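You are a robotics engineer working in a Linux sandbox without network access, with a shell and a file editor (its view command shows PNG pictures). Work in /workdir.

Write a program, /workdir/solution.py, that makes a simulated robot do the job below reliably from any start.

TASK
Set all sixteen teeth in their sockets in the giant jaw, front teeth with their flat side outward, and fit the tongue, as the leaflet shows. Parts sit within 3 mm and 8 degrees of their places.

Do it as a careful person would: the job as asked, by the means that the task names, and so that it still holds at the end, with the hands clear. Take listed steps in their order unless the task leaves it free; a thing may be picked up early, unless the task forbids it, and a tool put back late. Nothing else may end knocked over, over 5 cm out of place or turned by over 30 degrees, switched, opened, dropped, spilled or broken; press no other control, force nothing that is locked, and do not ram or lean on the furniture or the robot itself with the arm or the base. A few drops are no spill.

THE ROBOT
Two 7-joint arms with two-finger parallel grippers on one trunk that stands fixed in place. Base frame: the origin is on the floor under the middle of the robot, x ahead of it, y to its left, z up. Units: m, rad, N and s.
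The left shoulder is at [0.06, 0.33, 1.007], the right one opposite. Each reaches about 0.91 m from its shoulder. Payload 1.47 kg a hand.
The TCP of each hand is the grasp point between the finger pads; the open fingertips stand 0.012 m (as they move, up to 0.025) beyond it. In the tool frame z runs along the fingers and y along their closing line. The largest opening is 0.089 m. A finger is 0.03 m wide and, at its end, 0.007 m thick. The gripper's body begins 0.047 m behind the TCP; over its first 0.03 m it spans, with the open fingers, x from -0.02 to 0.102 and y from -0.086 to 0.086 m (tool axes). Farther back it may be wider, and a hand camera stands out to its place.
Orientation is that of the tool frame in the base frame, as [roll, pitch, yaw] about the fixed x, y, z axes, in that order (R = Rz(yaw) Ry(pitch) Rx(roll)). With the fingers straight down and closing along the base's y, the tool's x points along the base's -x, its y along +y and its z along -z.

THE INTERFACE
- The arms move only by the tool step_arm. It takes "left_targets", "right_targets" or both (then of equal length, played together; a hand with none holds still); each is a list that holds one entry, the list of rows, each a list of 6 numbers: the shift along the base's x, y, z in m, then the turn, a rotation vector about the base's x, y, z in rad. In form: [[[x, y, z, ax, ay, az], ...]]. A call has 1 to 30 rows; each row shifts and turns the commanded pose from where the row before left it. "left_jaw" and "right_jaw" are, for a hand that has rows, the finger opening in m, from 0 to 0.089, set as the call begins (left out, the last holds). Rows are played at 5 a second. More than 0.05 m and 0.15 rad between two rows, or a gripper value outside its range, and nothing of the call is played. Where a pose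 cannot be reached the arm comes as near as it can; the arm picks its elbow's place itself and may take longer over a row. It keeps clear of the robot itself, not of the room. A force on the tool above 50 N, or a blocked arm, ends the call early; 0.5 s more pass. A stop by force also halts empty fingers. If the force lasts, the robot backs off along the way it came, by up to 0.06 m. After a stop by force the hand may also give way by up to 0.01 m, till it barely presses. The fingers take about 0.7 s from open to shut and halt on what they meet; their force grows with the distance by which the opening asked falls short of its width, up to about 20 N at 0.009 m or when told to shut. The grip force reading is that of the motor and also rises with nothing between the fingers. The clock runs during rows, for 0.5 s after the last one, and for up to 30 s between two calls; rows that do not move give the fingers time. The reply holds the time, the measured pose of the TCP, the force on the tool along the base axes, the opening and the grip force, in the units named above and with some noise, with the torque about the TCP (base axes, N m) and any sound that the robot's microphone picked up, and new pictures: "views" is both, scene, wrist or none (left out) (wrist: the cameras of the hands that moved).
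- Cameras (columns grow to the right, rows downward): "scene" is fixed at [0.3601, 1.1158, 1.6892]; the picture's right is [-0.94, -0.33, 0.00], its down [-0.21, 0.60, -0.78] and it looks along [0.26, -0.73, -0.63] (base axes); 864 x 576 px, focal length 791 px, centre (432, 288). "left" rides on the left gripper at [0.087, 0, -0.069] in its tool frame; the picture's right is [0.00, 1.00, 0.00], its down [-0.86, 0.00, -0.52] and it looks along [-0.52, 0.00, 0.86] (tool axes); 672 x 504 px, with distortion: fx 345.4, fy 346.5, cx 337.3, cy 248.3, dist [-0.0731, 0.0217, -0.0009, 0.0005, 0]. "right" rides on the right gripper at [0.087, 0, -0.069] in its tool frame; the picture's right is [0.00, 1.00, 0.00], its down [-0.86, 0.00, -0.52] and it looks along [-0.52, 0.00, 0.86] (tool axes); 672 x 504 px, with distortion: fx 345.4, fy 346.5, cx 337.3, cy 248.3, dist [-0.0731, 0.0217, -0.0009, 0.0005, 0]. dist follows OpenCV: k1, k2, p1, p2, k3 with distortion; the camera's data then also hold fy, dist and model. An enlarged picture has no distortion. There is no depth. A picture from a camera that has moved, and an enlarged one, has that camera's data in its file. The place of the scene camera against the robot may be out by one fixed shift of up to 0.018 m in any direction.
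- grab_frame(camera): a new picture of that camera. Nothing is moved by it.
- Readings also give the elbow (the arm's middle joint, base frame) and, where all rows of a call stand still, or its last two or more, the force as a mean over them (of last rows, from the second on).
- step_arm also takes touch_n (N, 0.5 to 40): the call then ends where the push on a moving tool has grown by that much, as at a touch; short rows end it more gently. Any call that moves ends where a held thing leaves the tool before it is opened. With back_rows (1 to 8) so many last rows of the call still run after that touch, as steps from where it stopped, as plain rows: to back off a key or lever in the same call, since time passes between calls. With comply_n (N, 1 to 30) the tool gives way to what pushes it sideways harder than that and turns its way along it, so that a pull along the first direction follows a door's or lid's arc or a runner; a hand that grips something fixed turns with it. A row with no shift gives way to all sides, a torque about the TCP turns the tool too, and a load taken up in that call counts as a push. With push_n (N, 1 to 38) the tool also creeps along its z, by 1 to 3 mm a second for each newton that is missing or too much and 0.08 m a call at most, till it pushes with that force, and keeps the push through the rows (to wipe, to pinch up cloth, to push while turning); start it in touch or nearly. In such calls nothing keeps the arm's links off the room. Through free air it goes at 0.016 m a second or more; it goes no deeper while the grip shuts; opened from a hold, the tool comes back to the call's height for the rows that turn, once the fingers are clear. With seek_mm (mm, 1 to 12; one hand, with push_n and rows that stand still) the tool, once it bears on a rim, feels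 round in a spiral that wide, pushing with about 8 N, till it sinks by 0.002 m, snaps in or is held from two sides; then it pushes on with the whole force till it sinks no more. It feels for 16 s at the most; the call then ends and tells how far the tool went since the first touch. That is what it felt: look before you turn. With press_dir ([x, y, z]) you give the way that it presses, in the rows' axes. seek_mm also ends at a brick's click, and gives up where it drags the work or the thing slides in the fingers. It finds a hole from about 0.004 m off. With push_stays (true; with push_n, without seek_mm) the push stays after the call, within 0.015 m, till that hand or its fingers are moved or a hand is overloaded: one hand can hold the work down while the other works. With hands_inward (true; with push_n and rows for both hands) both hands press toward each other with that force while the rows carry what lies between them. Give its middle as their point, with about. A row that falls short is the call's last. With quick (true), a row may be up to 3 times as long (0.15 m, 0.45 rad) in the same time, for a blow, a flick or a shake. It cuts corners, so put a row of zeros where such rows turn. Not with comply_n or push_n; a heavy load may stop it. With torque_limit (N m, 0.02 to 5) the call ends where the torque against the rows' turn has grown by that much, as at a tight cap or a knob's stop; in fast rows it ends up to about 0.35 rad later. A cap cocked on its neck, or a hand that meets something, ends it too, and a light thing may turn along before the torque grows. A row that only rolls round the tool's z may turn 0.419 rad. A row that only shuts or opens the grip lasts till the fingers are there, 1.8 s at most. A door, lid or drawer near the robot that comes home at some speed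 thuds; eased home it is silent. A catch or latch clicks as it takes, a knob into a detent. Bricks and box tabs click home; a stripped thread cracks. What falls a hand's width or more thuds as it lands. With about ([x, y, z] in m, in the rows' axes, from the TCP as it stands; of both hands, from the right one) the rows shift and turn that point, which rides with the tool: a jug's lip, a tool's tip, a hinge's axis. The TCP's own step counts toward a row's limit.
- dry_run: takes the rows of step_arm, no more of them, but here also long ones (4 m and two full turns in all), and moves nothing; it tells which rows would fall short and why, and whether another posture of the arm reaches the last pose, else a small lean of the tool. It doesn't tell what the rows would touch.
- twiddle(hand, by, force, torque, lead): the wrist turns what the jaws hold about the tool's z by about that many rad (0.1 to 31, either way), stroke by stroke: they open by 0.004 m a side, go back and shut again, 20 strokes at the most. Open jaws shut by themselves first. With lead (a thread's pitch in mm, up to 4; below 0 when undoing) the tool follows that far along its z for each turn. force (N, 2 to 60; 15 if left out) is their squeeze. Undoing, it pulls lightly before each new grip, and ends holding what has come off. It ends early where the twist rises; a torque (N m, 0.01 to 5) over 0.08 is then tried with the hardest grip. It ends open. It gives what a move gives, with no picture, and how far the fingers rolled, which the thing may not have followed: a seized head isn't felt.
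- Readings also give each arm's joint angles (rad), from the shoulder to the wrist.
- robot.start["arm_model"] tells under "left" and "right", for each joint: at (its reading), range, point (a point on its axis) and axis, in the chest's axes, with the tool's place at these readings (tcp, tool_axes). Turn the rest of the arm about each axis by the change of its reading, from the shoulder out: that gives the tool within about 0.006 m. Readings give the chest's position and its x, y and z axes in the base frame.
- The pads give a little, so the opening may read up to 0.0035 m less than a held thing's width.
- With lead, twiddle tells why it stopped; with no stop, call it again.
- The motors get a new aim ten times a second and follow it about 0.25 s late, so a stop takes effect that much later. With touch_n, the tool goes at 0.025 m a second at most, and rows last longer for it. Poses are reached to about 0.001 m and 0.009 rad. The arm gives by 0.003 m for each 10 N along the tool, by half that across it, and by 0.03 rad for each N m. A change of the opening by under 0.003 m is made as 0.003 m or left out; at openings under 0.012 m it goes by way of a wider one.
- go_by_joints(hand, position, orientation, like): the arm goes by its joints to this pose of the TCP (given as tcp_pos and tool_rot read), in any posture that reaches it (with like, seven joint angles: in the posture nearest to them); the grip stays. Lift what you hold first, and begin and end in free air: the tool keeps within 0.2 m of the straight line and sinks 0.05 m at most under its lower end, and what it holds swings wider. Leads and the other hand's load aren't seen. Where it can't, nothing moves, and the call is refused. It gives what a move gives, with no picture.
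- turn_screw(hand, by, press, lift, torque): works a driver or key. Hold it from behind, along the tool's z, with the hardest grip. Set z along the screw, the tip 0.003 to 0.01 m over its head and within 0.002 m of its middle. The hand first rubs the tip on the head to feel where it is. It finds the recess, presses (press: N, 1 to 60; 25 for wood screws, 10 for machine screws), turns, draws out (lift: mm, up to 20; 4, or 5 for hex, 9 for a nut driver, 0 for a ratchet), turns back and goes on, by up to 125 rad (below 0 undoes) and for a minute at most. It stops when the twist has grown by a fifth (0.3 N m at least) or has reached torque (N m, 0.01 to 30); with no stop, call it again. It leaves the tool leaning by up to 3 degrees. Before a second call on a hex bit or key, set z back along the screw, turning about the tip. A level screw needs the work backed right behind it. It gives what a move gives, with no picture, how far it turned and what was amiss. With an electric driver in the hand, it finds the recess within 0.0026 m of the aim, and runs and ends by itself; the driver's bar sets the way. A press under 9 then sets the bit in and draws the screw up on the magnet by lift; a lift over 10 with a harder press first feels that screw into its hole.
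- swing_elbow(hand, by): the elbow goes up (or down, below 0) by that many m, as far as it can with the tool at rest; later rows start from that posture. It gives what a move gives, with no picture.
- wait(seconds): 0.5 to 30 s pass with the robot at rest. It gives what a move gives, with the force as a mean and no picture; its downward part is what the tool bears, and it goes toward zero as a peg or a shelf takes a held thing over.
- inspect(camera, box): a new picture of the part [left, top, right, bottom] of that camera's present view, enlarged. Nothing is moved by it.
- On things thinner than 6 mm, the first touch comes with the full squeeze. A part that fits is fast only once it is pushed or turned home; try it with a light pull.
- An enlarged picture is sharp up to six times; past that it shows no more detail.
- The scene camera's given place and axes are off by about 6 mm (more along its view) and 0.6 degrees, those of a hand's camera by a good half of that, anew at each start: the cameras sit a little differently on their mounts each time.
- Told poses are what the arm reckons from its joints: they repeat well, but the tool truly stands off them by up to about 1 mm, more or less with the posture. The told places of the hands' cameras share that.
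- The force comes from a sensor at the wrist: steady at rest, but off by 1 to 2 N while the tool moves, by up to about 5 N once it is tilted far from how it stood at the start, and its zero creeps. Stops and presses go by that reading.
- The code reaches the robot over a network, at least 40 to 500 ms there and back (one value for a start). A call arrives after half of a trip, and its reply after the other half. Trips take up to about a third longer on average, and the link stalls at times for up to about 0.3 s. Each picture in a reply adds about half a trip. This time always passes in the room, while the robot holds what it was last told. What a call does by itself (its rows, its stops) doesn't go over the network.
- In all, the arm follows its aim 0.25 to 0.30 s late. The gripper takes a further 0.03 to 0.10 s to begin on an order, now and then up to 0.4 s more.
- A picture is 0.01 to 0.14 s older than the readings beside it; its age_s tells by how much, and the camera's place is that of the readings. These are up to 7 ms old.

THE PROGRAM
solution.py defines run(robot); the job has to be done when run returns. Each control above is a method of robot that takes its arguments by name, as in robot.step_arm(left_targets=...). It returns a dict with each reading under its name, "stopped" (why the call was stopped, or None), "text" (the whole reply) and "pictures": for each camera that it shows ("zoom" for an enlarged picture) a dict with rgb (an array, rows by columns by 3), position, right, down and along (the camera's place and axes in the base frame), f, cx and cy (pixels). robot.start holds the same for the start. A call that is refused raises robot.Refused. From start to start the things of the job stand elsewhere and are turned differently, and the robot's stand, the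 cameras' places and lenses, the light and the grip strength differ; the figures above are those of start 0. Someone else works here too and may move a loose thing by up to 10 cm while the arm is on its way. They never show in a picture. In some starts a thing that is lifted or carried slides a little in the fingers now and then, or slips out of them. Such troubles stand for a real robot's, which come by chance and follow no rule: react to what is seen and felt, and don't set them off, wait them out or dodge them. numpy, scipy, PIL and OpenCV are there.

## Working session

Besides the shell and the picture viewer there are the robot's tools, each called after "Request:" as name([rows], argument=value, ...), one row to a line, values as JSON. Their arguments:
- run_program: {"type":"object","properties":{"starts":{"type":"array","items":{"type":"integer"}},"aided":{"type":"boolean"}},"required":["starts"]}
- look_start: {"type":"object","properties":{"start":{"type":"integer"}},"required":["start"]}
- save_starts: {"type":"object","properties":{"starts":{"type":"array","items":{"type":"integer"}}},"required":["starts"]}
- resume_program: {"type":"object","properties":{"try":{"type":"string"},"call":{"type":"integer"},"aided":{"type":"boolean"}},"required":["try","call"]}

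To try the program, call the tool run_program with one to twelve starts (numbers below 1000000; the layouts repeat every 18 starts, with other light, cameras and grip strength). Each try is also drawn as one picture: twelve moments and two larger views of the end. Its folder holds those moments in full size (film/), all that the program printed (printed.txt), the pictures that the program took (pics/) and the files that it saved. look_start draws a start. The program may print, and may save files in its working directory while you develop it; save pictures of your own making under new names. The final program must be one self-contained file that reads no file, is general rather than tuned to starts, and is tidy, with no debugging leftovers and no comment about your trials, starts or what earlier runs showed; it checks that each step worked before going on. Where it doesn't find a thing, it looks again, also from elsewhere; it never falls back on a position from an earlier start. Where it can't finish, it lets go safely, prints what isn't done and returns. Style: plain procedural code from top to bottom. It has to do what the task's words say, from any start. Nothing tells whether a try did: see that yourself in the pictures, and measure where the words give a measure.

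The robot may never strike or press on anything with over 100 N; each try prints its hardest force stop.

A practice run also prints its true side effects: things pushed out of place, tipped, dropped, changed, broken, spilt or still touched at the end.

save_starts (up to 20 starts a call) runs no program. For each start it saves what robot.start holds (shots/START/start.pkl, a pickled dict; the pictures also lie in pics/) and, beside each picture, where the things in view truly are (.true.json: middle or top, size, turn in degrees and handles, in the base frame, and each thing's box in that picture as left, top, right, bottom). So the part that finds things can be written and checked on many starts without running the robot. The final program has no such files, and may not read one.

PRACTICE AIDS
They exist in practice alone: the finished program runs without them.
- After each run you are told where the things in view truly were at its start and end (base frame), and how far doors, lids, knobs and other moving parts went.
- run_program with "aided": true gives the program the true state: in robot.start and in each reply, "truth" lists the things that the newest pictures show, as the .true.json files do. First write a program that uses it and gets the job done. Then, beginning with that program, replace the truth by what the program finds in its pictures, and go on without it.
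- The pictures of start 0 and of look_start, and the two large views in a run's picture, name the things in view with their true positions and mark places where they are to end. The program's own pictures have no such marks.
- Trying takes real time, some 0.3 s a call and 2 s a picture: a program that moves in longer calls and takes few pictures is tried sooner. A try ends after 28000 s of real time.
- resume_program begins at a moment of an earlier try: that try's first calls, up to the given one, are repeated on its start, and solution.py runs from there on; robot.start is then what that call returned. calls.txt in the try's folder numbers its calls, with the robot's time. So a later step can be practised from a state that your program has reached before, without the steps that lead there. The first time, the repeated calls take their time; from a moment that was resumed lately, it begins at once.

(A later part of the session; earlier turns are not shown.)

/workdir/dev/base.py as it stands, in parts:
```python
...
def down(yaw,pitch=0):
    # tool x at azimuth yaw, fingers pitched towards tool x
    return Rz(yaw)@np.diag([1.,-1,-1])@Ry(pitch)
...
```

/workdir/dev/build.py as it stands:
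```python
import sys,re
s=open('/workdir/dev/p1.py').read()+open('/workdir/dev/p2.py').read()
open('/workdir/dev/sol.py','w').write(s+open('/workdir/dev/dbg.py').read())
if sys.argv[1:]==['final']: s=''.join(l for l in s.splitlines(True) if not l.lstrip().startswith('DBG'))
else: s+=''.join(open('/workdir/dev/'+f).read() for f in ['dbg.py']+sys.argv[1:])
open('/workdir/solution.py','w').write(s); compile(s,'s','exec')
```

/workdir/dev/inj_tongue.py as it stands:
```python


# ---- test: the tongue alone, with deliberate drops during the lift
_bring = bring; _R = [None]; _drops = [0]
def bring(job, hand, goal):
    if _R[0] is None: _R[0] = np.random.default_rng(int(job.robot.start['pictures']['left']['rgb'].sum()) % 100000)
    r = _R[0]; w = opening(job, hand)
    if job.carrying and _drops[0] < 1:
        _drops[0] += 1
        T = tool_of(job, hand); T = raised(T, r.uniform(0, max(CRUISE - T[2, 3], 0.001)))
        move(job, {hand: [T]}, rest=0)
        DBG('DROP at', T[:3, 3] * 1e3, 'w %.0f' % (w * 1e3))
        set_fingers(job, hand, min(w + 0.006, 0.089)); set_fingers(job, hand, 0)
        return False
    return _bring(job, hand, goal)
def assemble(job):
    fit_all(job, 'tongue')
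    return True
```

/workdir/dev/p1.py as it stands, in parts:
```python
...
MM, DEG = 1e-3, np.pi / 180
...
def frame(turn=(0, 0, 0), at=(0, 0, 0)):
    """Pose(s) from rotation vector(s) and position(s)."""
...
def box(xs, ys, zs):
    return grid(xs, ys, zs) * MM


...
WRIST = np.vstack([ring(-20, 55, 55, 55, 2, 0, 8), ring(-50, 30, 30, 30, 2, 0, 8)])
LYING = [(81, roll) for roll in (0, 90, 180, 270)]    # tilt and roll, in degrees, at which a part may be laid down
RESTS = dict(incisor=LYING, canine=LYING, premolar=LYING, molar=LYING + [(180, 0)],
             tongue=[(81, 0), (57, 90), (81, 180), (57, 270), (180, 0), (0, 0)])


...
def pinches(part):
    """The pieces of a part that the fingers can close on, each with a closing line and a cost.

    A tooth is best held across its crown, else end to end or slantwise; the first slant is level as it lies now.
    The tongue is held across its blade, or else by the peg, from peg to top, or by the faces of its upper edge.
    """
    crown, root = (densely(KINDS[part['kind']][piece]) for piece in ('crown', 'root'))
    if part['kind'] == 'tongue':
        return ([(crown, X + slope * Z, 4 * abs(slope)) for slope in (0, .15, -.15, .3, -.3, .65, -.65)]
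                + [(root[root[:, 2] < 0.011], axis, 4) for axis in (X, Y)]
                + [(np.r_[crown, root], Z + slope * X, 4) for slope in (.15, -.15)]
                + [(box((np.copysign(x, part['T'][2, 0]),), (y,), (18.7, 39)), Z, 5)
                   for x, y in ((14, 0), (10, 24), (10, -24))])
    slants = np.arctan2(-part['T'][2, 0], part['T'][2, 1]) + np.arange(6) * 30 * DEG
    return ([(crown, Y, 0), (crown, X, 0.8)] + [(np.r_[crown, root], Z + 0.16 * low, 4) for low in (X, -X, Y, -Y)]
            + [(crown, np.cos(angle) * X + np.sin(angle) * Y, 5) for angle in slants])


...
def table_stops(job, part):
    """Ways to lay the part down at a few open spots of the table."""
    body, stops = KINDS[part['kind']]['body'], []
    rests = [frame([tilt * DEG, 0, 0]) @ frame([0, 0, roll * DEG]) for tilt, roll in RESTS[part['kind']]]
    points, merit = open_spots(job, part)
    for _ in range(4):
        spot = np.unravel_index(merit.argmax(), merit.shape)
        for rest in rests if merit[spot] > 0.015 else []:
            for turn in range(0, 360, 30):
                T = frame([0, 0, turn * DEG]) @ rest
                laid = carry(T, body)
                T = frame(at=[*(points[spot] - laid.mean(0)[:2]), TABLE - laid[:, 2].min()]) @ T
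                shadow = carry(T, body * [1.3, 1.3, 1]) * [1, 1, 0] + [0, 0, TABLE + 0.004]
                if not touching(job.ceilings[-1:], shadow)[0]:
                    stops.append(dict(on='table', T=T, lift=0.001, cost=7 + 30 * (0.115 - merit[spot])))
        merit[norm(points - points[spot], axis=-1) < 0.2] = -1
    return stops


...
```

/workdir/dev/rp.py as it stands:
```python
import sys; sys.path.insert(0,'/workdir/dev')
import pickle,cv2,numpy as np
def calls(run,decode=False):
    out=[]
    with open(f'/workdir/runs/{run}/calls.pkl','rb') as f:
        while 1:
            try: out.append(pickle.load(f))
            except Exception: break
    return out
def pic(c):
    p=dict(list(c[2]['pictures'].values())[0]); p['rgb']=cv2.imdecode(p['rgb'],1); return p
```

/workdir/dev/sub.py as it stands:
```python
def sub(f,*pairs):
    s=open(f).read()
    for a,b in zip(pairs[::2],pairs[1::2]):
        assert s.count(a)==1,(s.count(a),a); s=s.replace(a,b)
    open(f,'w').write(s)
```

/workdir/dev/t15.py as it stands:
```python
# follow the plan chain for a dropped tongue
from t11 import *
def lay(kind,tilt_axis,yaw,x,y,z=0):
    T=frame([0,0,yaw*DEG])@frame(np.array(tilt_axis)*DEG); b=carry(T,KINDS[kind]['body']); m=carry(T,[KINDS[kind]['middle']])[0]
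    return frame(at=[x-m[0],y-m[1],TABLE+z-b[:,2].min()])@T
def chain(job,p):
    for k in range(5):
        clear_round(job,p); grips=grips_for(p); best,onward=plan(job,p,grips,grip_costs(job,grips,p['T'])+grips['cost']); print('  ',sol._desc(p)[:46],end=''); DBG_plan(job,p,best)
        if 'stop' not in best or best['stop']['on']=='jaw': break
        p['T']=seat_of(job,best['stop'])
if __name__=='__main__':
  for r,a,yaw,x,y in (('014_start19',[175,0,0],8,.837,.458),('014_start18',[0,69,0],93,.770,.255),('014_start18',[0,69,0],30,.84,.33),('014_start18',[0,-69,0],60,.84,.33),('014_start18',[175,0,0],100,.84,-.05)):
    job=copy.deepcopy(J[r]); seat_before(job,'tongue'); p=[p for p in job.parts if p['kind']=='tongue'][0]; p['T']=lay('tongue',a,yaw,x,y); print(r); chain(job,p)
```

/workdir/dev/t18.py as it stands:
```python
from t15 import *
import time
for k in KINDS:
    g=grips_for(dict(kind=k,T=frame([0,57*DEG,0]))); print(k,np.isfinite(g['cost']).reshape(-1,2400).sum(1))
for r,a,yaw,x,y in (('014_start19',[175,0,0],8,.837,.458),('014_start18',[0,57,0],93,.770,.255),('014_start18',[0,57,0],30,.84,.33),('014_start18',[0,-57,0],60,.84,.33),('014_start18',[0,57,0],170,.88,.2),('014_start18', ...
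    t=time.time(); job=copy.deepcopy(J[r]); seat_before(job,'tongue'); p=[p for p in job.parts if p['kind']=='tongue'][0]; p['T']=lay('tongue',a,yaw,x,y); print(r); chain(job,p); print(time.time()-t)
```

```bash
cd /workdir/runs; for d in 023_start77 023_start78 023_start80 023_start81; do echo == $d; f=$d/log.txt; n=$(grep -n "PLAN tongue" $f | head -1 | cut -d: -f1); tail -n +$n $f | grep -E "look ton|look None|PLAN|NOPLAN|PUSH|TROUBLE|DROP|FAIL|gripped|LOST|SET|sits|lowered|SURVEY" | sed 's/|.*//; s/trays.*)\]//; s/  */ /g' | cut -c1-120 | head -24; done
```

```text
== 023_start77
 68 88 PLAN tongue left pinch 2 across 0 inset 8 lean 18>18 cost 2.0 jaw 16 lift 1.0
 73 98 gripped 46.6 of 47.7 [0.1, 0.3, 0.1]
 75 101 DROP at [778.8 395.2 885.7] w 47
 77 105 LOST
 110 133 SURVEY jaw [716.7 121.1 740. ] 2.9 i99 p93 m91 t90 c89 p88 m88 p87 m85 p85 i84 m84 i83 m83 i82 c82 m78 i47
 118 148 look ton [1003.5 378.3 10.2] tilt 173 yaw -145 sc 0.86/0.85 moved 0.5 1 
 139 170 look ton [1003.4 378.7 10.4] tilt 173 yaw -145 sc 0.78/0.80 moved 0.5 0 
 139 170 NOPLAN
 171 202 SURVEY jaw [717. 121. 740.] 2.9 i99 p97 m96 p94 m93 p93 i92 i92 m92 m91 m91 i91 t90 m88 c88 c88 p86
 179 216 look ton [1003.5 378.2 10.1] tilt 173 yaw -145 sc 0.81/0.82 moved 0.7 2 
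 186 223 look ton [1003.7 378.3 10. ] tilt 173 yaw -145 sc 0.83/0.85 moved 0.3 0 
 186 223 NOPLAN
 218 254 SURVEY jaw [716.8 121.2 740. ] 2.9 i98 i97 m96 t93 p92 i91 m91 p90 p90 m89 m89 p88 i88 m87 c87 c86 m81
 226 270 look ton [1003.4 378.2 10. ] tilt 173 yaw -145 sc 0.82/0.83 moved 0.3 2 
 233 277 look ton [1003.6 378.3 10.1] tilt 172 yaw -145 sc 0.78/0.81 moved 0.2 1 
 233 277 NOPLAN
== 023_start78
 68 92 PLAN tongue left pinch 2 across 0 inset 8 lean 18>18 cost 3.3 jaw 16 lift 1.0
 73 102 gripped 46.7 of 47.7 [-0.1, 0.4, 0.1]
 75 105 DROP at [786.6 290.2 868.8] w 47
 77 109 LOST
 110 141 SURVEY jaw [739.3 29.1 740.1] 0.1 p99 p98 i97 i95 i94 m94 m94 c92 c92 p90 m89 m88 i86 m85 m84 p83 t73
 118 158 look ton [864.4 296.4 21.7] tilt 58 yaw -84 sc 0.78/0.71 moved 0.2 1 
 125 165 look ton [864.4 296.5 21.7] tilt 58 yaw -84 sc 0.79/0.71 moved 0.1 1 
 125 165 PLAN tongue left pinch 11 across -1 inset 3 lean 41>68 cost 27.6 table None lift 1.0
 130 179 gripped 19.2 of 20.3 [-0.1, 0.5, 0.1]
 135 190 lowered, short 0.0 [0.0, 0.6, -0.9]
 146 204 look ton [619.5 -66.8 22.7] tilt 58 yaw -38 sc 0.74/0.69 moved 29.4 92 
 178 233 SURVEY jaw [739.2 29. 740.1] 0.0 p101 i98 p98 i98 m96 m94 i94 m90 c89 m89 p88 i88 p88 c85 m85 m83 t71
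 186 251 look ton [619.6 -66.6 22.5] tilt 57 yaw -38 sc 0.73/0.69 moved 0.9 1 
 193 259 look ton [619.5 -66.6 22.4] tilt 57 yaw -38 sc 0.75/0.71 moved 0.1 0 
 193 259 PLAN tongue left pinch 6 across -0.5 inset 3 lean 24>33 cost 24.5 table None lift 1.0
 198 275 FAIL at [ 0.6 -0.1 0.8]
 208 287 look ton [619.6 -66.6 22.3] tilt 57 yaw -38 sc 0.72/0.68 moved 0.3 1 
 208 287 PLAN tongue right pinch 12 across 0 inset 4.5 lean 47>60 cost 26.1 table None lift 1.0
 212 304 FAIL at [ 0.6 -0.1 0.8]
 221 316 look ton [619.6 -66.6 22.5] tilt 57 yaw -38 sc 0.72/0.68 moved 0.4 0 
 221 316 PLAN tongue right pinch 11 across -1 inset 3 lean 47>60 cost 26.4 table None lift 1.0
 226 331 gripped 18.9 of 20.3 [0.4, 0.1, 0.9]
 228 334 LOST
 261 362 SURVEY jaw [739.4 29. 740.1] 0.1 p100 i99 m98 i96 p96 i95 p92 m92 p91 c91 m89 c89 m88 i88 m84 m81 i47
== 023_start80
 68 83 PLAN tongue left pinch 0 across 0 inset 12 lean 23>23 cost 1.3 jaw 16 lift 1.0
 73 92 gripped 47.6 of 47.8 [-0.7, 0.4, 2.7]
 75 95 DROP at [750.3 390.8 869.6] w 48
 77 98 LOST
 110 124 SURVEY jaw [739.9 130.2 740. ] -0.0 p96 p95 i90 p90 p88 m87 i86 i85 m84 i84 m83 c83 m83 c81 m78 m76 t55
 118 139 look ton [718.4 418.6 24.6] tilt 136 yaw -90 sc 0.71/0.64 moved 0.8 6 
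 125 146 look ton [718.4 418.2 23.8] tilt 136 yaw -90 sc 0.66/0.61 moved 0.9 1 
 132 152 look ton [718.4 418.3 24.4] tilt 136 yaw -90 sc 0.65/0.60 moved 0.4 1 
 132 152 PLAN tongue left pinch 8 across 1 inset 6 lean 17>60 cost 30.9 table None lift 1.0
 137 166 gripped 36.7 of 36.8 [-0.1, -0.4, -0.1]
 142 178 lowered, short -0.1 [-1.9, 0.1, -0.5]
 152 190 look ton [608.1 229.5 10.8] tilt 175 yaw 1 sc 0.79/0.77 moved 2.5 6 
 152 190 PLAN tongue left pinch 0 across -1 inset 4.5 lean 31>69 cost 18.1 table None lift 1.0
 157 205 gripped 47.6 of 47.8 [-0.5, 0.8, 0.2]
 162 216 lowered, short 0.0 [-1.9, -0.4, -1.7]
 172 229 look ton [605.8 220.6 32.8] tilt 42 yaw -119 sc 0.77/0.80 moved 19.8 39 
 204 252 SURVEY jaw [740. 130.3 740. ] -0.1 i95 p94 i92 p90 m90 p89 m87 c86 p86 i86 m86 m85 i83 m79 m79 c78 t75
 212 268 look ton [605.9 220.6 32.4] tilt 42 yaw -118 sc 0.71/0.73 moved 0.9 1 
 219 274 look ton [605.7 220.6 32.8] tilt 42 yaw -119 sc 0.71/0.74 moved 0.5 1 
 219 274 PLAN tongue left pinch 0 across 0 inset 8 lean 19>22 cost 0.5 jaw 16 lift 1.0
 224 284 gripped 47.6 of 47.8 [-0.3, -0.3, -0.3]
 230 294 lowered, short -0.0 [-0.1, -0.8, -1.3]
 233 297 sits 16 [-0.4 0.4 -1.9] [-0.7 -0.5 -0.5] 0.87 32
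== 023_start81
 82 110 PLAN tongue left pinch 2 across 0 inset 8 lean 18>18 cost 2.3 jaw 16 lift 1.0
 87 121 gripped 46.7 of 47.7 [-0.1, -0.2, -0.4]
 89 123 DROP at [779. 294.7 885.5] w 47
 91 127 LOST
 124 161 SURVEY jaw [705.4 19.5 740.1] 3.3 p98 i97 p92 i92 m91 m88 p88 m87 c87 p87 m86 m85 c85 m85 i85 t84 i84
 132 175 look ton [894.4 282. 10.1] tilt 174 yaw -86 sc 0.90/0.87 moved 0.4 0 
 139 182 look ton [894.2 281.7 10.5] tilt 175 yaw -86 sc 0.83/0.83 moved 0.6 1 
 139 182 PLAN tongue left pinch 8 across 1 inset 6 lean 35>30 cost 30.1 table None lift 1.0
 144 198 gripped 36.7 of 36.8 [-0.3, -0.1, 0.2]
 149 208 lowered, short -0.4 [-0.5, 0.0, 0.7]
 160 223 look ton [ 603.5 -107.4 10.5] tilt 174 yaw -59 sc 0.76/0.80 moved 0.8 6 
 160 223 PLAN tongue right pinch 7 across 1 inset 6 lean 46>54 cost 18.4 table None lift 1.0
 165 240 gripped 15.1 of 14.9 [0.2, -0.8, 0.3]
 170 251 lowered, short -0.2 [0.3, 1.3, -0.7]
 180 264 look ton [ 605.3 -120.1 48.7] tilt 68 yaw 109 sc -0.11/0.04 moved 9.5 14 
 187 273 look ton [ 608.8 -110.4 43. ] tilt 85 yaw 168 sc 0.00/0.03 moved 4.1 26 
 219 303 SURVEY jaw [705.4 19.4 740.1] 3.2 p95 i95 p92 p91 i91 m89 m88 i88 p87 t86 m85 i85 m84 m82 m82 c81 c79
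 227 321 look ton [ 566.1 -157.6 10. ] tilt 178 yaw 141 sc 0.79/0.81 moved 0.8 4 
 234 328 look ton [ 566. -157.6 10.1] tilt 178 yaw 141 sc 0.76/0.79 moved 0.1 0 
 234 328 PLAN tongue right pinch 0 across 1 inset 6 lean 54>46 cost 14.7 table None lift 1.0
 239 345 gripped 47.5 of 47.8 [0.8, 1.3, 0.2]
 241 348 LOST
 274 380 SURVEY jaw [705.4 19.5 740.1] 3.3 i99 p96 i94 p93 p91 c90 m90 m88 m88 i87 p87 t85 m84 i84 m83 m81 c80 i57 i50
 282 397 look ton [ 562.1 -155. 10.2] tilt 177 yaw 158 sc 0.76/0.80 moved 0.7 2 
```

```bash
cd /workdir/runs; (for d in 023_start79 023_start82; do echo == $d; f=$d/log.txt; n=$(grep -n "DROP" $f | head -1 | cut -d: -f1); tail -n +$n $f | grep -E "look ton|look None|PLAN|NOPLAN|PUSH|TROUBLE|DROP|FAIL|gripped|LOST|SET|sits| grip " ; done; echo == 81; tail -n +1 023_start81/log.txt | awk '$1>=282' | grep -E "look ton|look None|PLAN|NOPLAN|PUSH|TROUBLE|DROP|FAIL|gripped|LOST|SET|sits| grip ") | sed 's/|.*//; s/trays.*)\]//; s/  */ /g' | cut -c1-110
```

```text
== 023_start79
 82 122 DROP at [778.5 344. 828.5] w 47
 84 126 LOST
 132 190 look ton [907.2 317.6 22.3] tilt 123 yaw -121 sc 0.82/0.88 moved 0.6 2 
 153 216 look ton [907.6 317.5 22.4] tilt 57 yaw -121 sc 0.81/0.86 moved 0.4 180 
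 153 216 NOPLAN
 153 216 PUSH left [902.6 263.4 772.4] [-3.5 19.7 0. ] lean 45
 206 298 look ton [908.5 328.7 22.6] tilt 58 yaw -134 sc 0.84/0.86 moved 0.5 2 
 213 305 look ton [908.5 328.8 22.3] tilt 57 yaw -134 sc 0.87/0.89 moved 0.4 0 
 213 305 NOPLAN
 213 305 PUSH left [902.1 279. 772.2] [-3.5 19.7 0. ] lean 45
 266 392 look ton [908.8 338.3 22.3] tilt 57 yaw -148 sc 0.87/0.88 moved 0.5 1 
 273 400 look ton [908.9 338.5 22.4] tilt 57 yaw -148 sc 0.86/0.87 moved 0.2 0 
 273 400 PLAN tongue left pinch 12 across 0.5 inset 4.5 lean 72>24 cost 25.6 table None lift 1.0
 278 417 gripped 18.7 of 20.3 [-0.4, 0.8, -0.3]
 280 420 LOST
 328 485 look ton [881.6 264.7 30.3] tilt 0 yaw -106 sc 0.87/0.85 moved 0.7 0 
 328 485 PLAN tongue left pinch 6 across 1 inset 3 lean 34>34 cost 19.4 jaw 16 lift 11.0
 333 501 gripped 42.8 of 43.8 [-0.1, 0.3, 0.0]
 337 508 grip [ 0.2 -0.7 0.3] [ 0.1 -0. -0.1] 0.59 
 342 517 sits 16 [ 0.2 0.1 -0.6] [-0.3 0.4 -0.1] 0.75 32
== 023_start82
 89 129 DROP at [776.5 396. 865. ] w 47
 91 133 LOST
 147 208 look ton [840.9 398. 22.8] tilt 58 yaw -56 sc 0.69/0.64 moved 0.3 0 
 154 216 look ton [841.2 398. 22.5] tilt 58 yaw -56 sc 0.75/0.68 moved 0.3 1 
 161 224 look ton [840.8 398.4 23.3] tilt 58 yaw -56 sc 0.70/0.67 moved 1.0 0 
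 161 224 PLAN tongue left pinch 13 across -1 inset 4.5 lean 47>46 cost 31.9 table None lift 1.0
 166 239 gripped 18.4 of 20.3 [-0.7, -0.2, -0.2]
 169 246 grip [ 0.2 -0.8 0.1] [ 0.2 -0.1 -0.9] 0.67 
 181 264 look ton [602.4 224.5 50.3] tilt 61 yaw -80 sc -0.17/0.07 moved 6.5 21 
 188 272 look ton [605. 232. 48.2] tilt 89 yaw -7 sc -0.02/0.04 moved 6.6 15 
 243 348 look ton [572.6 290.6 21.3] tilt 57 yaw -91 sc 0.76/0.78 moved 0.8 178 
 250 356 look ton [572.4 290.4 21.2] tilt 56 yaw -91 sc 0.70/0.74 moved 0.2 0 
 250 356 PLAN tongue left pinch 12 across 0 inset 4.5 lean 55>46 cost 23.8 table None lift 1.0
 255 373 gripped 18.8 of 20.3 [-0.6, -0.1, -1.4]
 259 383 grip [-0.5 -0.3 -0.4] [0.4 0.4 0.4] 0.62 
 271 402 look ton [612.6 235.8 32.3] tilt 42 yaw 71 sc 0.81/0.83 moved 16.0 44 
 326 478 look ton [612.6 236. 32.6] tilt 42 yaw 71 sc 0.78/0.80 moved 0.4 6 
 333 486 look ton [612.4 235.7 33. ] tilt 42 yaw 71 sc 0.84/0.84 moved 0.6 1 
 333 486 PLAN tongue left pinch 0 across 0 inset 8 lean 19>22 cost 0.7 jaw 16 lift 1.0
 338 498 gripped 47.7 of 47.8 [-0.6, -0.2, -0.5]
 342 506 grip [-0.4 -0.1 0. ] [ 0.1 0. -0.2] 0.36 
 347 514 sits 16 [ 0.3 0.4 -1.2] [-0.8 0.5 0.3] 0.83 32
== 81
 282 397 look ton [ 562.1 -155. 10.2] tilt 177 yaw 158 sc 0.76/0.80 moved 0.7 2 
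 317 438 look ton [ 562.1 -154.9 10.3] tilt 177 yaw 158 sc 0.75/0.79 moved 0.1 0 
 317 438 PLAN tongue right pinch 0 across 1 inset 6 lean 61>39 cost 15.0 table None lift 1.0
 322 454 gripped 47.5 of 47.8 [1.2, 0.7, 0.2]
 326 463 grip [0.2 0.8 0.3] [-0.6 0.1 -1.4] 0.89 
 338 480 look ton [594.7 -95.6 32.1] tilt 42 yaw 119 sc 0.72/0.75 moved 23.4 39 
 378 530 look ton [594.7 -95.6 32.2] tilt 42 yaw 119 sc 0.79/0.80 moved 1.0 1 
 385 537 look ton [594.8 -95.5 32.3] tilt 42 yaw 118 sc 0.72/0.74 moved 0.1 0 
 385 537 PLAN tongue right pinch 0 across 0 inset 8 lean 12>30 cost 0.7 jaw 16 lift 1.0
 390 548 gripped 47.5 of 47.8 [-0.4, -0.5, 0.5]
 394 555 grip [ 0. -0.4 -0.2] [ 0.1 -0.1 -0.4] 0.40 
 399 563 sits 16 [ 0.2 -0.1 -0.9] [-0. 0.2 0.3] 0.88 32
```

```bash
cd /workdir/dev; python - <<'E'
from sub import sub
sub('p1.py',
"""    rests = [frame([tilt * DEG, 0, 0]) @ frame([0, 0, roll * DEG]) for tilt, roll in RESTS[part['kind']]]
""","",
"""        for rest in rests if merit[spot] > 0.015 else []:
            for turn in range(0, 360, 30):
                T = frame([0, 0, turn * DEG]) @ rest
""","""        for tilt, roll, cost in RESTS[part['kind']] if merit[spot] > 0.015 else []:
            for turn in range(0, 360, 30):
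                T = frame(turn * DEG * Z) @ frame(tilt * DEG * X) @ frame(roll * DEG * Z)
""",
"cost=7 + 30 * (0.115 - merit[spot])","cost=cost + 30 * (0.115 - merit[spot])",
"""LYING = [(81, roll) for roll in (0, 90, 180, 270)]    # tilt and roll, in degrees, at which a part may be laid down
RESTS = dict(incisor=LYING, canine=LYING, premolar=LYING, molar=LYING + [(180, 0)],
             tongue=[(81, 0), (57, 90), (81, 180), (57, 270), (180, 0), (0, 0)])
""","""# Tilt, roll and cost of each way to lay a part down. Stood steeply on its tip, the tongue sinks onto its peg.
LYING = [(81, roll, 7) for roll in (0, 90, 180, 270)]
RESTS = dict(incisor=LYING, canine=LYING, premolar=LYING, molar=LYING + [(180, 0, 7)],
             tongue=[(0, 0, 7), (42, 0, 7), (42, 180, 7), (76, 0, 13), (76, 180, 13), (180, 0, 7)])
""",
"""                + [(box((np.copysign(x, part['T'][2, 0]),), (y,), (18.7, 39)), Z, 5)
                   for x, y in ((14, 0), (10, 24), (10, -24))])
""","""                + [(box((np.copysign(x, part['T'][2, 0]),), (y,), (18.7, 39)), Z, 5) for x in (4, 10) for y in (26, -26)])
""")
E
python build.py; python t18.py | tail -n +5
```

```text
tongue [2400 2400 2400 2400 2400 2400 2400  308  264 2400 2400  154  154  318  318]
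014_start19
   ton [837.  458.   12.1] tilt 175 yaw -82 sc 0.    PLAN tongue left pinch 8 across 1 inset 6 lean 30>30 cost 32.3 table None lift 1.0
   ton [604.  124.   10.8] tilt 180 yaw -0 sc 0.7    PLAN tongue right pinch 0 across -1 inset 8 lean 75>63 cost 19.2 table None lift 1.0
   ton [604.  126.4  33.1] tilt 42 yaw 90 sc 0.73    PLAN tongue left pinch 0 across 0 inset 8 lean 50>7 cost 2.5 jaw 16 lift 1.0
12.789870738983154
014_start18
   ton [770. 255.  22.] tilt 57 yaw -177 sc 0.73/    NOPLAN
8.611116886138916
014_start18
   ton [840. 330.  22.] tilt 57 yaw 120 sc 0.73/0    PLAN tongue left pinch 13 across -1 inset 6 lean 48>66 cost 27.3 table None lift 1.0
   ton [606.8   1.9  33.1] tilt 42 yaw 60 sc 0.73    PLAN tongue left pinch 0 across 0 inset 8 lean 20>23 cost 0.6 jaw 16 lift 1.0
8.874730587005615
014_start18
   ton [840. 330.  22.] tilt 57 yaw 150 sc 0.73/0    PLAN tongue left pinch 13 across 0 inset 6 lean 59>58 cost 27.6 table None lift 1.0
   ton [610.4   4.   33.1] tilt 42 yaw 180 sc 0.7    PLAN tongue left pinch 0 across 0 inset 12 lean 4>38 cost 1.0 jaw 16 lift 1.0
8.836364984512329
014_start18
   ton [880. 200.  22.] tilt 57 yaw -100 sc 0.73/    NOPLAN
8.36797046661377
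014_start18
   ton [840.  -50.   12.1] tilt 175 yaw 10 sc 0.7    PLAN tongue right pinch 0 across 1 inset 6 lean 50>59 cost 28.5 table None lift 1.0
   ton [ 608.  -235.5   45. ] tilt 76 yaw -90 sc     PLAN tongue right pinch 0 across 0 inset 12 lean 16>18 cost 10.0 table None lift 1.0
   ton [ 605.9 -230.8   33.1] tilt 42 yaw 150 sc     PLAN tongue left pinch 0 across -0.5 inset 8 lean 57>15 cost 2.6 jaw 16 lift 1.0
18.008068561553955
014_start18
   ton [880.  340.   12.1] tilt 175 yaw -45 sc 0.    PLAN tongue left pinch 0 across 1 inset 6 lean 65>44 cost 29.3 table None lift 1.0
   ton [606.2   0.9  45. ] tilt 76 yaw -120 sc 0.    PLAN tongue right pinch 0 across 0 inset 8 lean 16>18 cost 9.9 table None lift 1.0
   ton [ 605.9 -230.8   33.1] tilt 42 yaw 150 sc     PLAN tongue left pinch 0 across -0.5 inset 8 lean 57>15 cost 2.6 jaw 16 lift 1.0
18.14551043510437
```

```bash
cd /workdir/dev; python build.py inj_tongue.py
```

```text
(no output)
```

Request:
run_program(starts=[78,79,82,83,84], aided=true)

```text
start 78: the program ran to its end; ended at 516 s after 354 calls; force stops 0; side effects: none; picture: runs/024_start78/film.png
truly, at the start (base frame, m): giant jaw middle [0.74, 0.03, 0.762], turned -90.0 degrees; incisor tooth middle [0.653, 0.307, 0.772], turned -89.0 degrees; incisor tooth middle [0.754, 0.372, 0.772], turned -171.0 degrees; incisor tooth middle [0.621, -0.292, 0.767], turned -17.0 degrees; incisor tooth middle [0.72, -0.142, 0.772], turned -90.0 degrees; canine tooth middle [0.712, 0.363, 0.774], turned -89.0 degrees; canine tooth middle [0.66, -0.307, 0.774], turned -90.0 degrees; premolar tooth middle [0.654, 0.252, 0.77], turned -89.0 degrees; premolar tooth middle [0.714, 0.198, 0.77], turned -89.0 degrees; premolar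 tooth middle [0.66, -0.143, 0.77], turned -90.0 degrees; premolar tooth middle [0.72, -0.198, 0.77], turned -90.0 degrees; molar tooth middle [0.652, 0.362, 0.769], turned -89.0 degrees; molar tooth middle [0.654, 0.197, 0.769], turned -89.0 degrees; molar tooth middle [0.713, 0.308, 0.769], turned -89.0 degrees; molar tooth middle [0.66, -0.197, 0.769], turned -90.0 degrees; molar tooth middle [0.72, -0.252, 0.769], turned -90.0 degrees
truly, at the end (base frame, m): giant jaw middle [0.74, 0.03, 0.762], turned -90.0 degrees; incisor tooth middle [0.653, 0.307, 0.772], turned -89.0 degrees; incisor tooth middle [0.754, 0.372, 0.772], turned -171.0 degrees; incisor tooth middle [0.621, -0.292, 0.767], turned -17.0 degrees; incisor tooth middle [0.72, -0.142, 0.772], turned -90.0 degrees; canine tooth middle [0.712, 0.363, 0.774], turned -89.0 degrees; canine tooth middle [0.66, -0.307, 0.774], turned -90.0 degrees; premolar tooth middle [0.654, 0.252, 0.77], turned -89.0 degrees; premolar tooth middle [0.714, 0.198, 0.77], turned -89.0 degrees; premolar tooth middle [0.66, -0.143, 0.77], turned -90.0 degrees; premolar tooth middle [0.72, -0.198, 0.77], turned -90.0 degrees; molar tooth middle [0.652, 0.362, 0.769], turned -89.0 degrees; molar tooth middle [0.654, 0.197, 0.769], turned -89.0 degrees; molar tooth middle [0.713, 0.308, 0.769], turned -89.0 degrees; molar tooth middle [0.66, -0.197, 0.769], turned -90.0 degrees; molar tooth middle [0.72, -0.252, 0.769], turned -90.0 degrees
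Not fitted: 4 x incisor, 2 x canine, 4 x premolar, 6 x molar

start 79: the program ran to its end; ended at 856 s after 494 calls; force stops 0; side effects: none; picture: runs/024_start79/film.png
truly, at the start (base frame, m): giant jaw middle [0.734, 0.073, 0.762], turned -89.0 degrees; incisor tooth middle [0.644, 0.363, 0.772], turned -90.0 degrees; incisor tooth middle [0.586, 0.384, 0.748], turned -119.0 degrees; incisor tooth middle [0.642, -0.207, 0.772], turned -97.0 degrees; incisor tooth middle [0.715, -0.105, 0.772], turned -97.0 degrees; canine tooth middle [0.704, 0.417, 0.774], turned -90.0 degrees; canine tooth middle [0.635, -0.262, 0.774], turned -97.0 degrees; premolar tooth middle [0.644, 0.307, 0.77], turned -90.0 degrees; premolar tooth middle [0.704, 0.252, 0.77], turned -90.0 degrees; premolar tooth middle [0.655, -0.098, 0.77], turned -97.0 degrees; premolar tooth middle [0.708, -0.16, 0.77], turned -97.0 degrees; molar tooth middle [0.644, 0.417, 0.769], turned -90.0 degrees; molar tooth middle [0.644, 0.252, 0.769], turned -90.0 degrees; molar tooth middle [0.814, 0.423, 0.764], turned -87.0 degrees; molar tooth middle [0.649, -0.152, 0.769], turned -97.0 degrees; molar tooth middle [0.702, -0.214, 0.769], turned -97.0 degrees
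truly, at the end (base frame, m): giant jaw middle [0.734, 0.073, 0.762], turned -89.0 degrees; incisor tooth middle [0.644, 0.362, 0.772], turned -90.0 degrees; incisor tooth middle [0.586, 0.384, 0.748], turned -119.0 degrees; incisor tooth middle [0.642, -0.207, 0.772], turned -97.0 degrees; incisor tooth middle [0.715, -0.105, 0.772], turned -97.0 degrees; canine tooth middle [0.704, 0.417, 0.774], turned -90.0 degrees; canine tooth middle [0.635, -0.262, 0.774], turned -97.0 degrees; premolar tooth middle [0.644, 0.307, 0.77], turned -90.0 degrees; premolar tooth middle [0.704, 0.252, 0.77], turned -90.0 degrees; premolar tooth middle [0.655, -0.098, 0.77], turned -97.0 degrees; premolar tooth middle [0.708, -0.16, 0.77], turned -97.0 degrees; molar tooth middle [0.644, 0.417, 0.769], turned -90.0 degrees; molar tooth middle [0.644, 0.252, 0.769], turned -90.0 degrees; molar tooth middle [0.814, 0.423, 0.764], turned -87.0 degrees; molar tooth middle [0.649, -0.152, 0.769], turned -97.0 degrees; molar tooth middle [0.702, -0.214, 0.769], turned -97.0 degrees
Not fitted: 4 x incisor, 2 x canine, 4 x premolar, 6 x molar, 1 x tongue

start 82: the program ran to its end; ended at 742 s after 484 calls; force stops 0; side effects: none; picture: runs/024_start82/film.png
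truly, at the start (base frame, m): giant jaw middle [0.727, 0.125, 0.762], turned -89.0 degrees; incisor tooth middle [0.644, 0.413, 0.772], turned -90.0 degrees; incisor tooth middle [0.704, 0.358, 0.772], turned -90.0 degrees; incisor tooth middle [0.591, -0.157, 0.748], turned -103.0 degrees; incisor tooth middle [0.72, -0.042, 0.772], turned -90.0 degrees; canine tooth middle [0.704, 0.468, 0.774], turned -90.0 degrees; canine tooth middle [0.66, -0.207, 0.774], turned -90.0 degrees; premolar tooth middle [0.604, 0.403, 0.765], turned -8.0 degrees; premolar tooth middle [0.704, 0.303, 0.77], turned -90.0 degrees; premolar tooth middle [0.66, -0.042, 0.77], turned -90.0 degrees; premolar tooth middle [0.72, -0.097, 0.77], turned -90.0 degrees; molar tooth middle [0.859, 0.448, 0.752], turned -51.0 degrees; molar tooth middle [0.644, 0.303, 0.769], turned -90.0 degrees; molar tooth middle [0.747, 0.479, 0.769], turned 88.0 degrees; molar tooth middle [0.66, -0.097, 0.769], turned -90.0 degrees; molar tooth middle [0.72, -0.152, 0.769], turned -90.0 degrees
truly, at the end (base frame, m): giant jaw middle [0.727, 0.125, 0.762], turned -89.0 degrees; incisor tooth middle [0.644, 0.412, 0.772], turned -90.0 degrees; incisor tooth middle [0.704, 0.357, 0.772], turned -90.0 degrees; incisor tooth middle [0.591, -0.157, 0.748], turned -103.0 degrees; incisor tooth middle [0.72, -0.042, 0.772], turned -90.0 degrees; canine tooth middle [0.704, 0.467, 0.774], turned -90.0 degrees; canine tooth middle [0.66, -0.207, 0.774], turned -90.0 degrees; premolar tooth middle [0.604, 0.403, 0.765], turned -8.0 degrees; premolar tooth middle [0.704, 0.302, 0.77], turned -90.0 degrees; premolar tooth middle [0.66, -0.042, 0.77], turned -90.0 degrees; premolar tooth middle [0.72, -0.097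, 0.77], turned -90.0 degrees; molar tooth middle [0.86, 0.455, 0.752], turned -53.0 degrees; molar tooth middle [0.644, 0.302, 0.769], turned -90.0 degrees; molar tooth middle [0.747, 0.479, 0.769], turned 88.0 degrees; molar tooth middle [0.66, -0.097, 0.769], turned -90.0 degrees; molar tooth middle [0.72, -0.152, 0.769], turned -90.0 degrees
Not fitted: 4 x incisor, 2 x canine, 4 x premolar, 6 x molar

start 83: the program ran to its end; ended at 286 s after 220 calls; force stops 0; side effects: none; picture: runs/024_start83/film.png
truly, at the start (base frame, m): giant jaw middle [0.74, 0.13, 0.762], turned -90.0 degrees; incisor tooth middle [0.644, 0.413, 0.772], turned -90.0 degrees; incisor tooth middle [0.704, 0.358, 0.772], turned -90.0 degrees; incisor tooth middle [0.759, -0.091, 0.767], turned -27.0 degrees; incisor tooth middle [0.72, -0.042, 0.772], turned -90.0 degrees; canine tooth middle [0.704, 0.468, 0.774], turned -90.0 degrees; canine tooth middle [0.66, -0.207, 0.774], turned -90.0 degrees; premolar tooth middle [0.644, 0.357, 0.77], turned -90.0 degrees; premolar tooth middle [0.704, 0.303, 0.77], turned -90.0 degrees; premolar tooth middle [0.66, -0.043, 0.77], turned -90.0 degrees; premolar tooth middle [0.72, -0.098, 0.77], turned -90.0 degrees; molar tooth middle [0.644, 0.468, 0.769], turned -90.0 degrees; molar tooth middle [0.644, 0.303, 0.769], turned -90.0 degrees; molar tooth middle [0.759, 0.463, 0.769], turned 14.0 degrees; molar tooth middle [0.66, -0.097, 0.769], turned -90.0 degrees; molar tooth middle [0.72, -0.152, 0.769], turned -90.0 degrees
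truly, at the end (base frame, m): giant jaw middle [0.74, 0.13, 0.762], turned -90.0 degrees; incisor tooth middle [0.644, 0.412, 0.772], turned -90.0 degrees; incisor tooth middle [0.704, 0.357, 0.772], turned -90.0 degrees; incisor tooth middle [0.759, -0.091, 0.767], turned -27.0 degrees; incisor tooth middle [0.72, -0.042, 0.772], turned -90.0 degrees; canine tooth middle [0.704, 0.467, 0.774], turned -90.0 degrees; canine tooth middle [0.66, -0.207, 0.774], turned -90.0 degrees; premolar tooth middle [0.644, 0.357, 0.77], turned -90.0 degrees; premolar tooth middle [0.704, 0.302, 0.77], turned -90.0 degrees; premolar tooth middle [0.66, -0.043, 0.77], turned -90.0 degrees; premolar tooth middle [0.72, -0.098, 0.77], turned -90.0 degrees; molar tooth middle [0.644, 0.467, 0.769], turned -90.0 degrees; molar tooth middle [0.644, 0.302, 0.769], turned -90.0 degrees; molar tooth middle [0.759, 0.463, 0.769], turned 14.0 degrees; molar tooth middle [0.66, -0.097, 0.769], turned -90.0 degrees; molar tooth middle [0.72, -0.152, 0.769], turned -90.0 degrees
Not fitted: 4 x incisor, 2 x canine, 4 x premolar, 6 x molar, 1 x tongue

start 84: the program ran to its end; ended at 425 s after 275 calls; force stops 0; side effects: none; picture: runs/024_start84/film.png
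truly, at the start (base frame, m): giant jaw middle [0.74, 0.13, 0.762], turned -90.0 degrees; incisor tooth middle [0.815, 0.484, 0.767], turned -175.0 degrees; incisor tooth middle [0.704, 0.358, 0.772], turned -90.0 degrees; incisor tooth middle [0.66, -0.173, 0.772], turned -90.0 degrees; incisor tooth middle [0.622, -0.044, 0.767], turned -4.0 degrees; canine tooth middle [0.704, 0.468, 0.774], turned -90.0 degrees; canine tooth middle [0.66, -0.228, 0.774], turned -90.0 degrees; premolar tooth middle [0.644, 0.357, 0.77], turned -90.0 degrees; premolar tooth middle [0.704, 0.303, 0.77], turned -90.0 degrees; premolar tooth middle [0.685, -0.01, 0.765], turned -87.0 degrees; premolar tooth middle [0.769, -0.07, 0.748], turned -55.0 degrees; molar tooth middle [0.644, 0.468, 0.769], turned -90.0 degrees; molar tooth middle [0.644, 0.303, 0.769], turned -90.0 degrees; molar tooth middle [0.704, 0.413, 0.769], turned -90.0 degrees; molar tooth middle [0.66, -0.118, 0.769], turned -90.0 degrees; molar tooth middle [0.72, -0.173, 0.769], turned -90.0 degrees
truly, at the end (base frame, m): giant jaw middle [0.686, 0.155, 0.762], turned -92.0 degrees; incisor tooth middle [0.815, 0.484, 0.767], turned -175.0 degrees; incisor tooth middle [0.704, 0.358, 0.772], turned -90.0 degrees; incisor tooth middle [0.66, -0.173, 0.772], turned -90.0 degrees; incisor tooth middle [0.622, -0.044, 0.767], turned -4.0 degrees; canine tooth middle [0.704, 0.468, 0.774], turned -90.0 degrees; canine tooth middle [0.66, -0.228, 0.774], turned -90.0 degrees; premolar tooth middle [0.644, 0.358, 0.77], turned -90.0 degrees; premolar tooth middle [0.704, 0.303, 0.77], turned -90.0 degrees; premolar tooth middle [0.685, -0.01, 0.765], turned -87.0 degrees; premolar tooth middle [0.769, -0.07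, 0.748], turned -55.0 degrees; molar tooth middle [0.644, 0.468, 0.769], turned -90.0 degrees; molar tooth middle [0.644, 0.303, 0.769], turned -90.0 degrees; molar tooth middle [0.704, 0.413, 0.769], turned -90.0 degrees; molar tooth middle [0.66, -0.118, 0.769], turned -90.0 degrees; molar tooth middle [0.72, -0.173, 0.769], turned -90.0 degrees
Not fitted: 4 x incisor, 2 x canine, 4 x premolar, 6 x molar
```

```bash
cd /workdir/runs; cat 024_start84/log.txt | sed 's/|.*//; s/  */ /g' | cut -c1-150 | head -50; cd ../dev; python - <<'E'
from rp import *
C=calls('024_start84'); last=None
for i,c in enumerate(C):
    for t in c[2].get('truth') or []:
        if 'jaw' in t['name']:
            v=(np.round(t['centre'],3).tolist(),t['yaw'])
            if v!=last: print(i,c[0],c[2]['time'],v,c[2]['left_tcp_pos'],c[2]['right_tcp_pos'])
            last=v
E
```

```text
 60 80 calibrated 0.73
 60 80 SURVEY jaw [739.4 130.8 738.4] 0.1 trays [(array([ 689.6, -144.2]), 0), (array([673.2, 385.6]), 0)] i99 p96 p96 i94 i93 p91 c91 c91 m91 m89 i88
 67 97 look pre [775.1 -80.5 8.7] tilt 80 yaw -147 sc 0.81/0.70 moved 1.1 68 
 75 108 look ton [779.4 386.1 33.5] tilt 0 yaw -90 sc 0.81/0.77 moved 0.9 0 
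 75 108 PLAN tongue left pinch 2 across 0 inset 8 lean 18>18 cost 2.0 jaw 16 lift 1.0
 78 113 pre ton [780.4 387. 33.4] tilt 0 yaw -90 sc 0.95/0.95 moved 1.3 0 
 80 119 gripped 46.4 of 47.7 [-0.1, -0.2, 0.1]
 82 122 DROP at [778.6 395.9 859.6] w 46
 84 125 LOST
 117 158 SURVEY jaw [738.9 130.7 739.9] 0.1 trays [(array([ 688.9, -144.5]), 0), (array([673.9, 385.7]), 0)] i98 p98 i95 i94 m92 p89 m88 c88 p87 t87 c
 125 178 look ton [859.1 415.6 9.4] tilt 175 yaw -103 sc 0.79/0.78 moved 1.3 1 
 133 190 look pre [775.2 -80.4 9. ] tilt 80 yaw -147 sc 0.91/0.79 moved 0.5 2 
 141 202 look ton [859. 415.6 9.1] tilt 176 yaw -104 sc 0.81/0.81 moved 0.3 1 
 141 202 PLAN tongue left pinch 8 across 1 inset 6 lean 34>30 cost 32.9 table None lift 1.0
 144 217 pre ton [859.1 415.8 8.9] tilt 176 yaw -104 sc 1.02/0.97 moved 0.3 0 
 146 223 gripped 37.2 of 36.8 [0.4, -0.1, 0.3]
 149 229 grip [-0.5 1. -0.3] [-0.3 0.1 -0.1] 0.54 
 151 234 lowered, short -0.1 [0.4, 0.1, -0.6]
 161 246 look ton [607.8 22.1 8.7] tilt 176 yaw -179 sc 0.78/0.82 moved 2.9 5 
 161 246 PLAN tongue left pinch 0 across 1 inset 4.5 lean 61>44 cost 23.1 table None lift 1.0
 162 261 FLY left 0.5 mm 0.2 deg [ 1.5 0.7 -0.7 2.1 1. -0.4 -0. ] [ 0.6 0.4 0. 2.3 0. -0.5 0.7] None
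 164 262 pre ton [608.1 21.6 8.6] tilt 175 yaw -179 sc 0.94/0.92 moved 0.6 0 
 166 268 gripped 47.5 of 47.8 [-0.2, 0.1, 0.4]
 170 278 grip [0.7 1.1 0.4] [ 0.4 0.1 -0.1] 0.84 
 172 282 lowered, short -0.7 [-0.2, 0.0, -0.6]
 182 296 look ton [603.4 11. 30.4] tilt 42 yaw -124 sc 0.72/0.75 moved 20.0 35 
 214 328 SURVEY jaw [684.8 155.6 739.9] -1.5 trays [(array([ 689. , -144.3]), 0), (array([674. , 385.9]), 0)] p97 i96 i93 m91 m91 c89 i89 m88 m87 p87 
 222 345 look ton [603.4 10.7 30.1] tilt 42 yaw -124 sc 0.64/0.70 moved 1.4 1 
 229 353 look ton [602.9 11.2 31.1] tilt 42 yaw -123 sc 0.65/0.69 moved 0.4 1 
 237 366 look pre [775.2 -80.4 8.7] tilt 80 yaw -147 sc 0.95/0.83 moved 0.4 3 
 240 373 SHORT left 2.3 mm 0.1 deg [606.3 165.8 907.6] lean 38 stretch 362 [ 0.3 0.1 0. 2.4 -0. -0. 0. ]
 245 378 look ton [603.2 11. 30.7] tilt 42 yaw -124 sc 0.70/0.74 moved 0.5 1 
 245 378 PLAN tongue left pinch 0 across 0 inset 8 lean 20>22 cost 0.6 jaw 16 lift 1.0
 248 383 pre ton [603.8 10.8 30.7] tilt 42 yaw -124 sc 0.91/0.91 moved 0.6 1 
 250 390 gripped 47.5 of 47.8 [0.1, 0.0, 2.7]
 253 396 seat jaw [ 0.8 -0. -0. ] 0.71 171
 254 396 grip [-0.3 -1. -0.2] [ 0.1 -0. -0.1] 0.35 
 256 401 stopped stopped in row 9 (left hand): the force on the tool changed by as much as was asked; the commanded pose now lies on the row's line, a
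 256 401 lowered, short 0.1 [1.2, 0.0, -0.3]
 259 405 sits 16 [ 0.4 0.4 -2.5] [-0.6 0.6 0.1] 0.82 32
 267 414 look ton [712.3 155.3 45.7] tilt 2 yaw 179 sc 0.57/0.55 moved 1.8 2 
 274 422 look ton [712. 155.4 46.1] tilt 1 yaw 179 sc 0.60/0.57 moved 1.3 1 
 275 424 END cpu 52
0 start 0.0 ([0.74, 0.13, 0.762], -90.0) [0.4641, 0.2683, 1.042] [0.3882, -0.5593, 1.0703]
163 step_arm 262.3 ([0.686, 0.155, 0.762], -92.0) [0.6099, 0.0278, 0.8184] [0.4155, -0.5103, 1.0252]
```

```bash
cd /workdir/dev; python - <<'E'
from rp import *
C=calls('024_start84')
for i in range(158,166):
    c=C[i]; r=c[2]; j=[(t['centre'],t['yaw']) for t in r.get('truth') or [] if 'jaw' in t['name']]
    print(i,c[0],r['time'],j,r['left_tcp_pos'],r['left_tool_rot'],r['left_elbow'],r['left_wrist_force'],r['stopped']); 
    if i in(162,163): print(r['text'][:300].replace('\n',' | '))
E
cat ../runs/024_start84/calls.txt | sed -n 160,166p | cut -c1-200; ls ../runs/024_start84/film
```

```text
158 step_arm 244.2 [([0.74, 0.13, 0.762], -90.0)] [0.4639, 0.1029, 0.908] [3.136, -0.663, -0.515] [0.066, 0.333, 1.3049] [-0.1, 0.2, 0.4] None
160 246.5 s step_arm
161 246.8 s inspect
162 260.7 s go_by_joints
163 262.3 s step_arm
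164 262.5 s inspect
165 266.4 s step_arm
166 268.2 s step_arm
00_0s.png
01_28s.png
02_47s.png
03_71s.png
04_97s.png
05_123s.png
06_146s.png
07_190s.png
08_229s.png
09_291s.png
10_343s.png
11_425s.pngTraceback (most recent call last):
  File "<stdin>", line 5, in <module>
KeyError: 'time'
```

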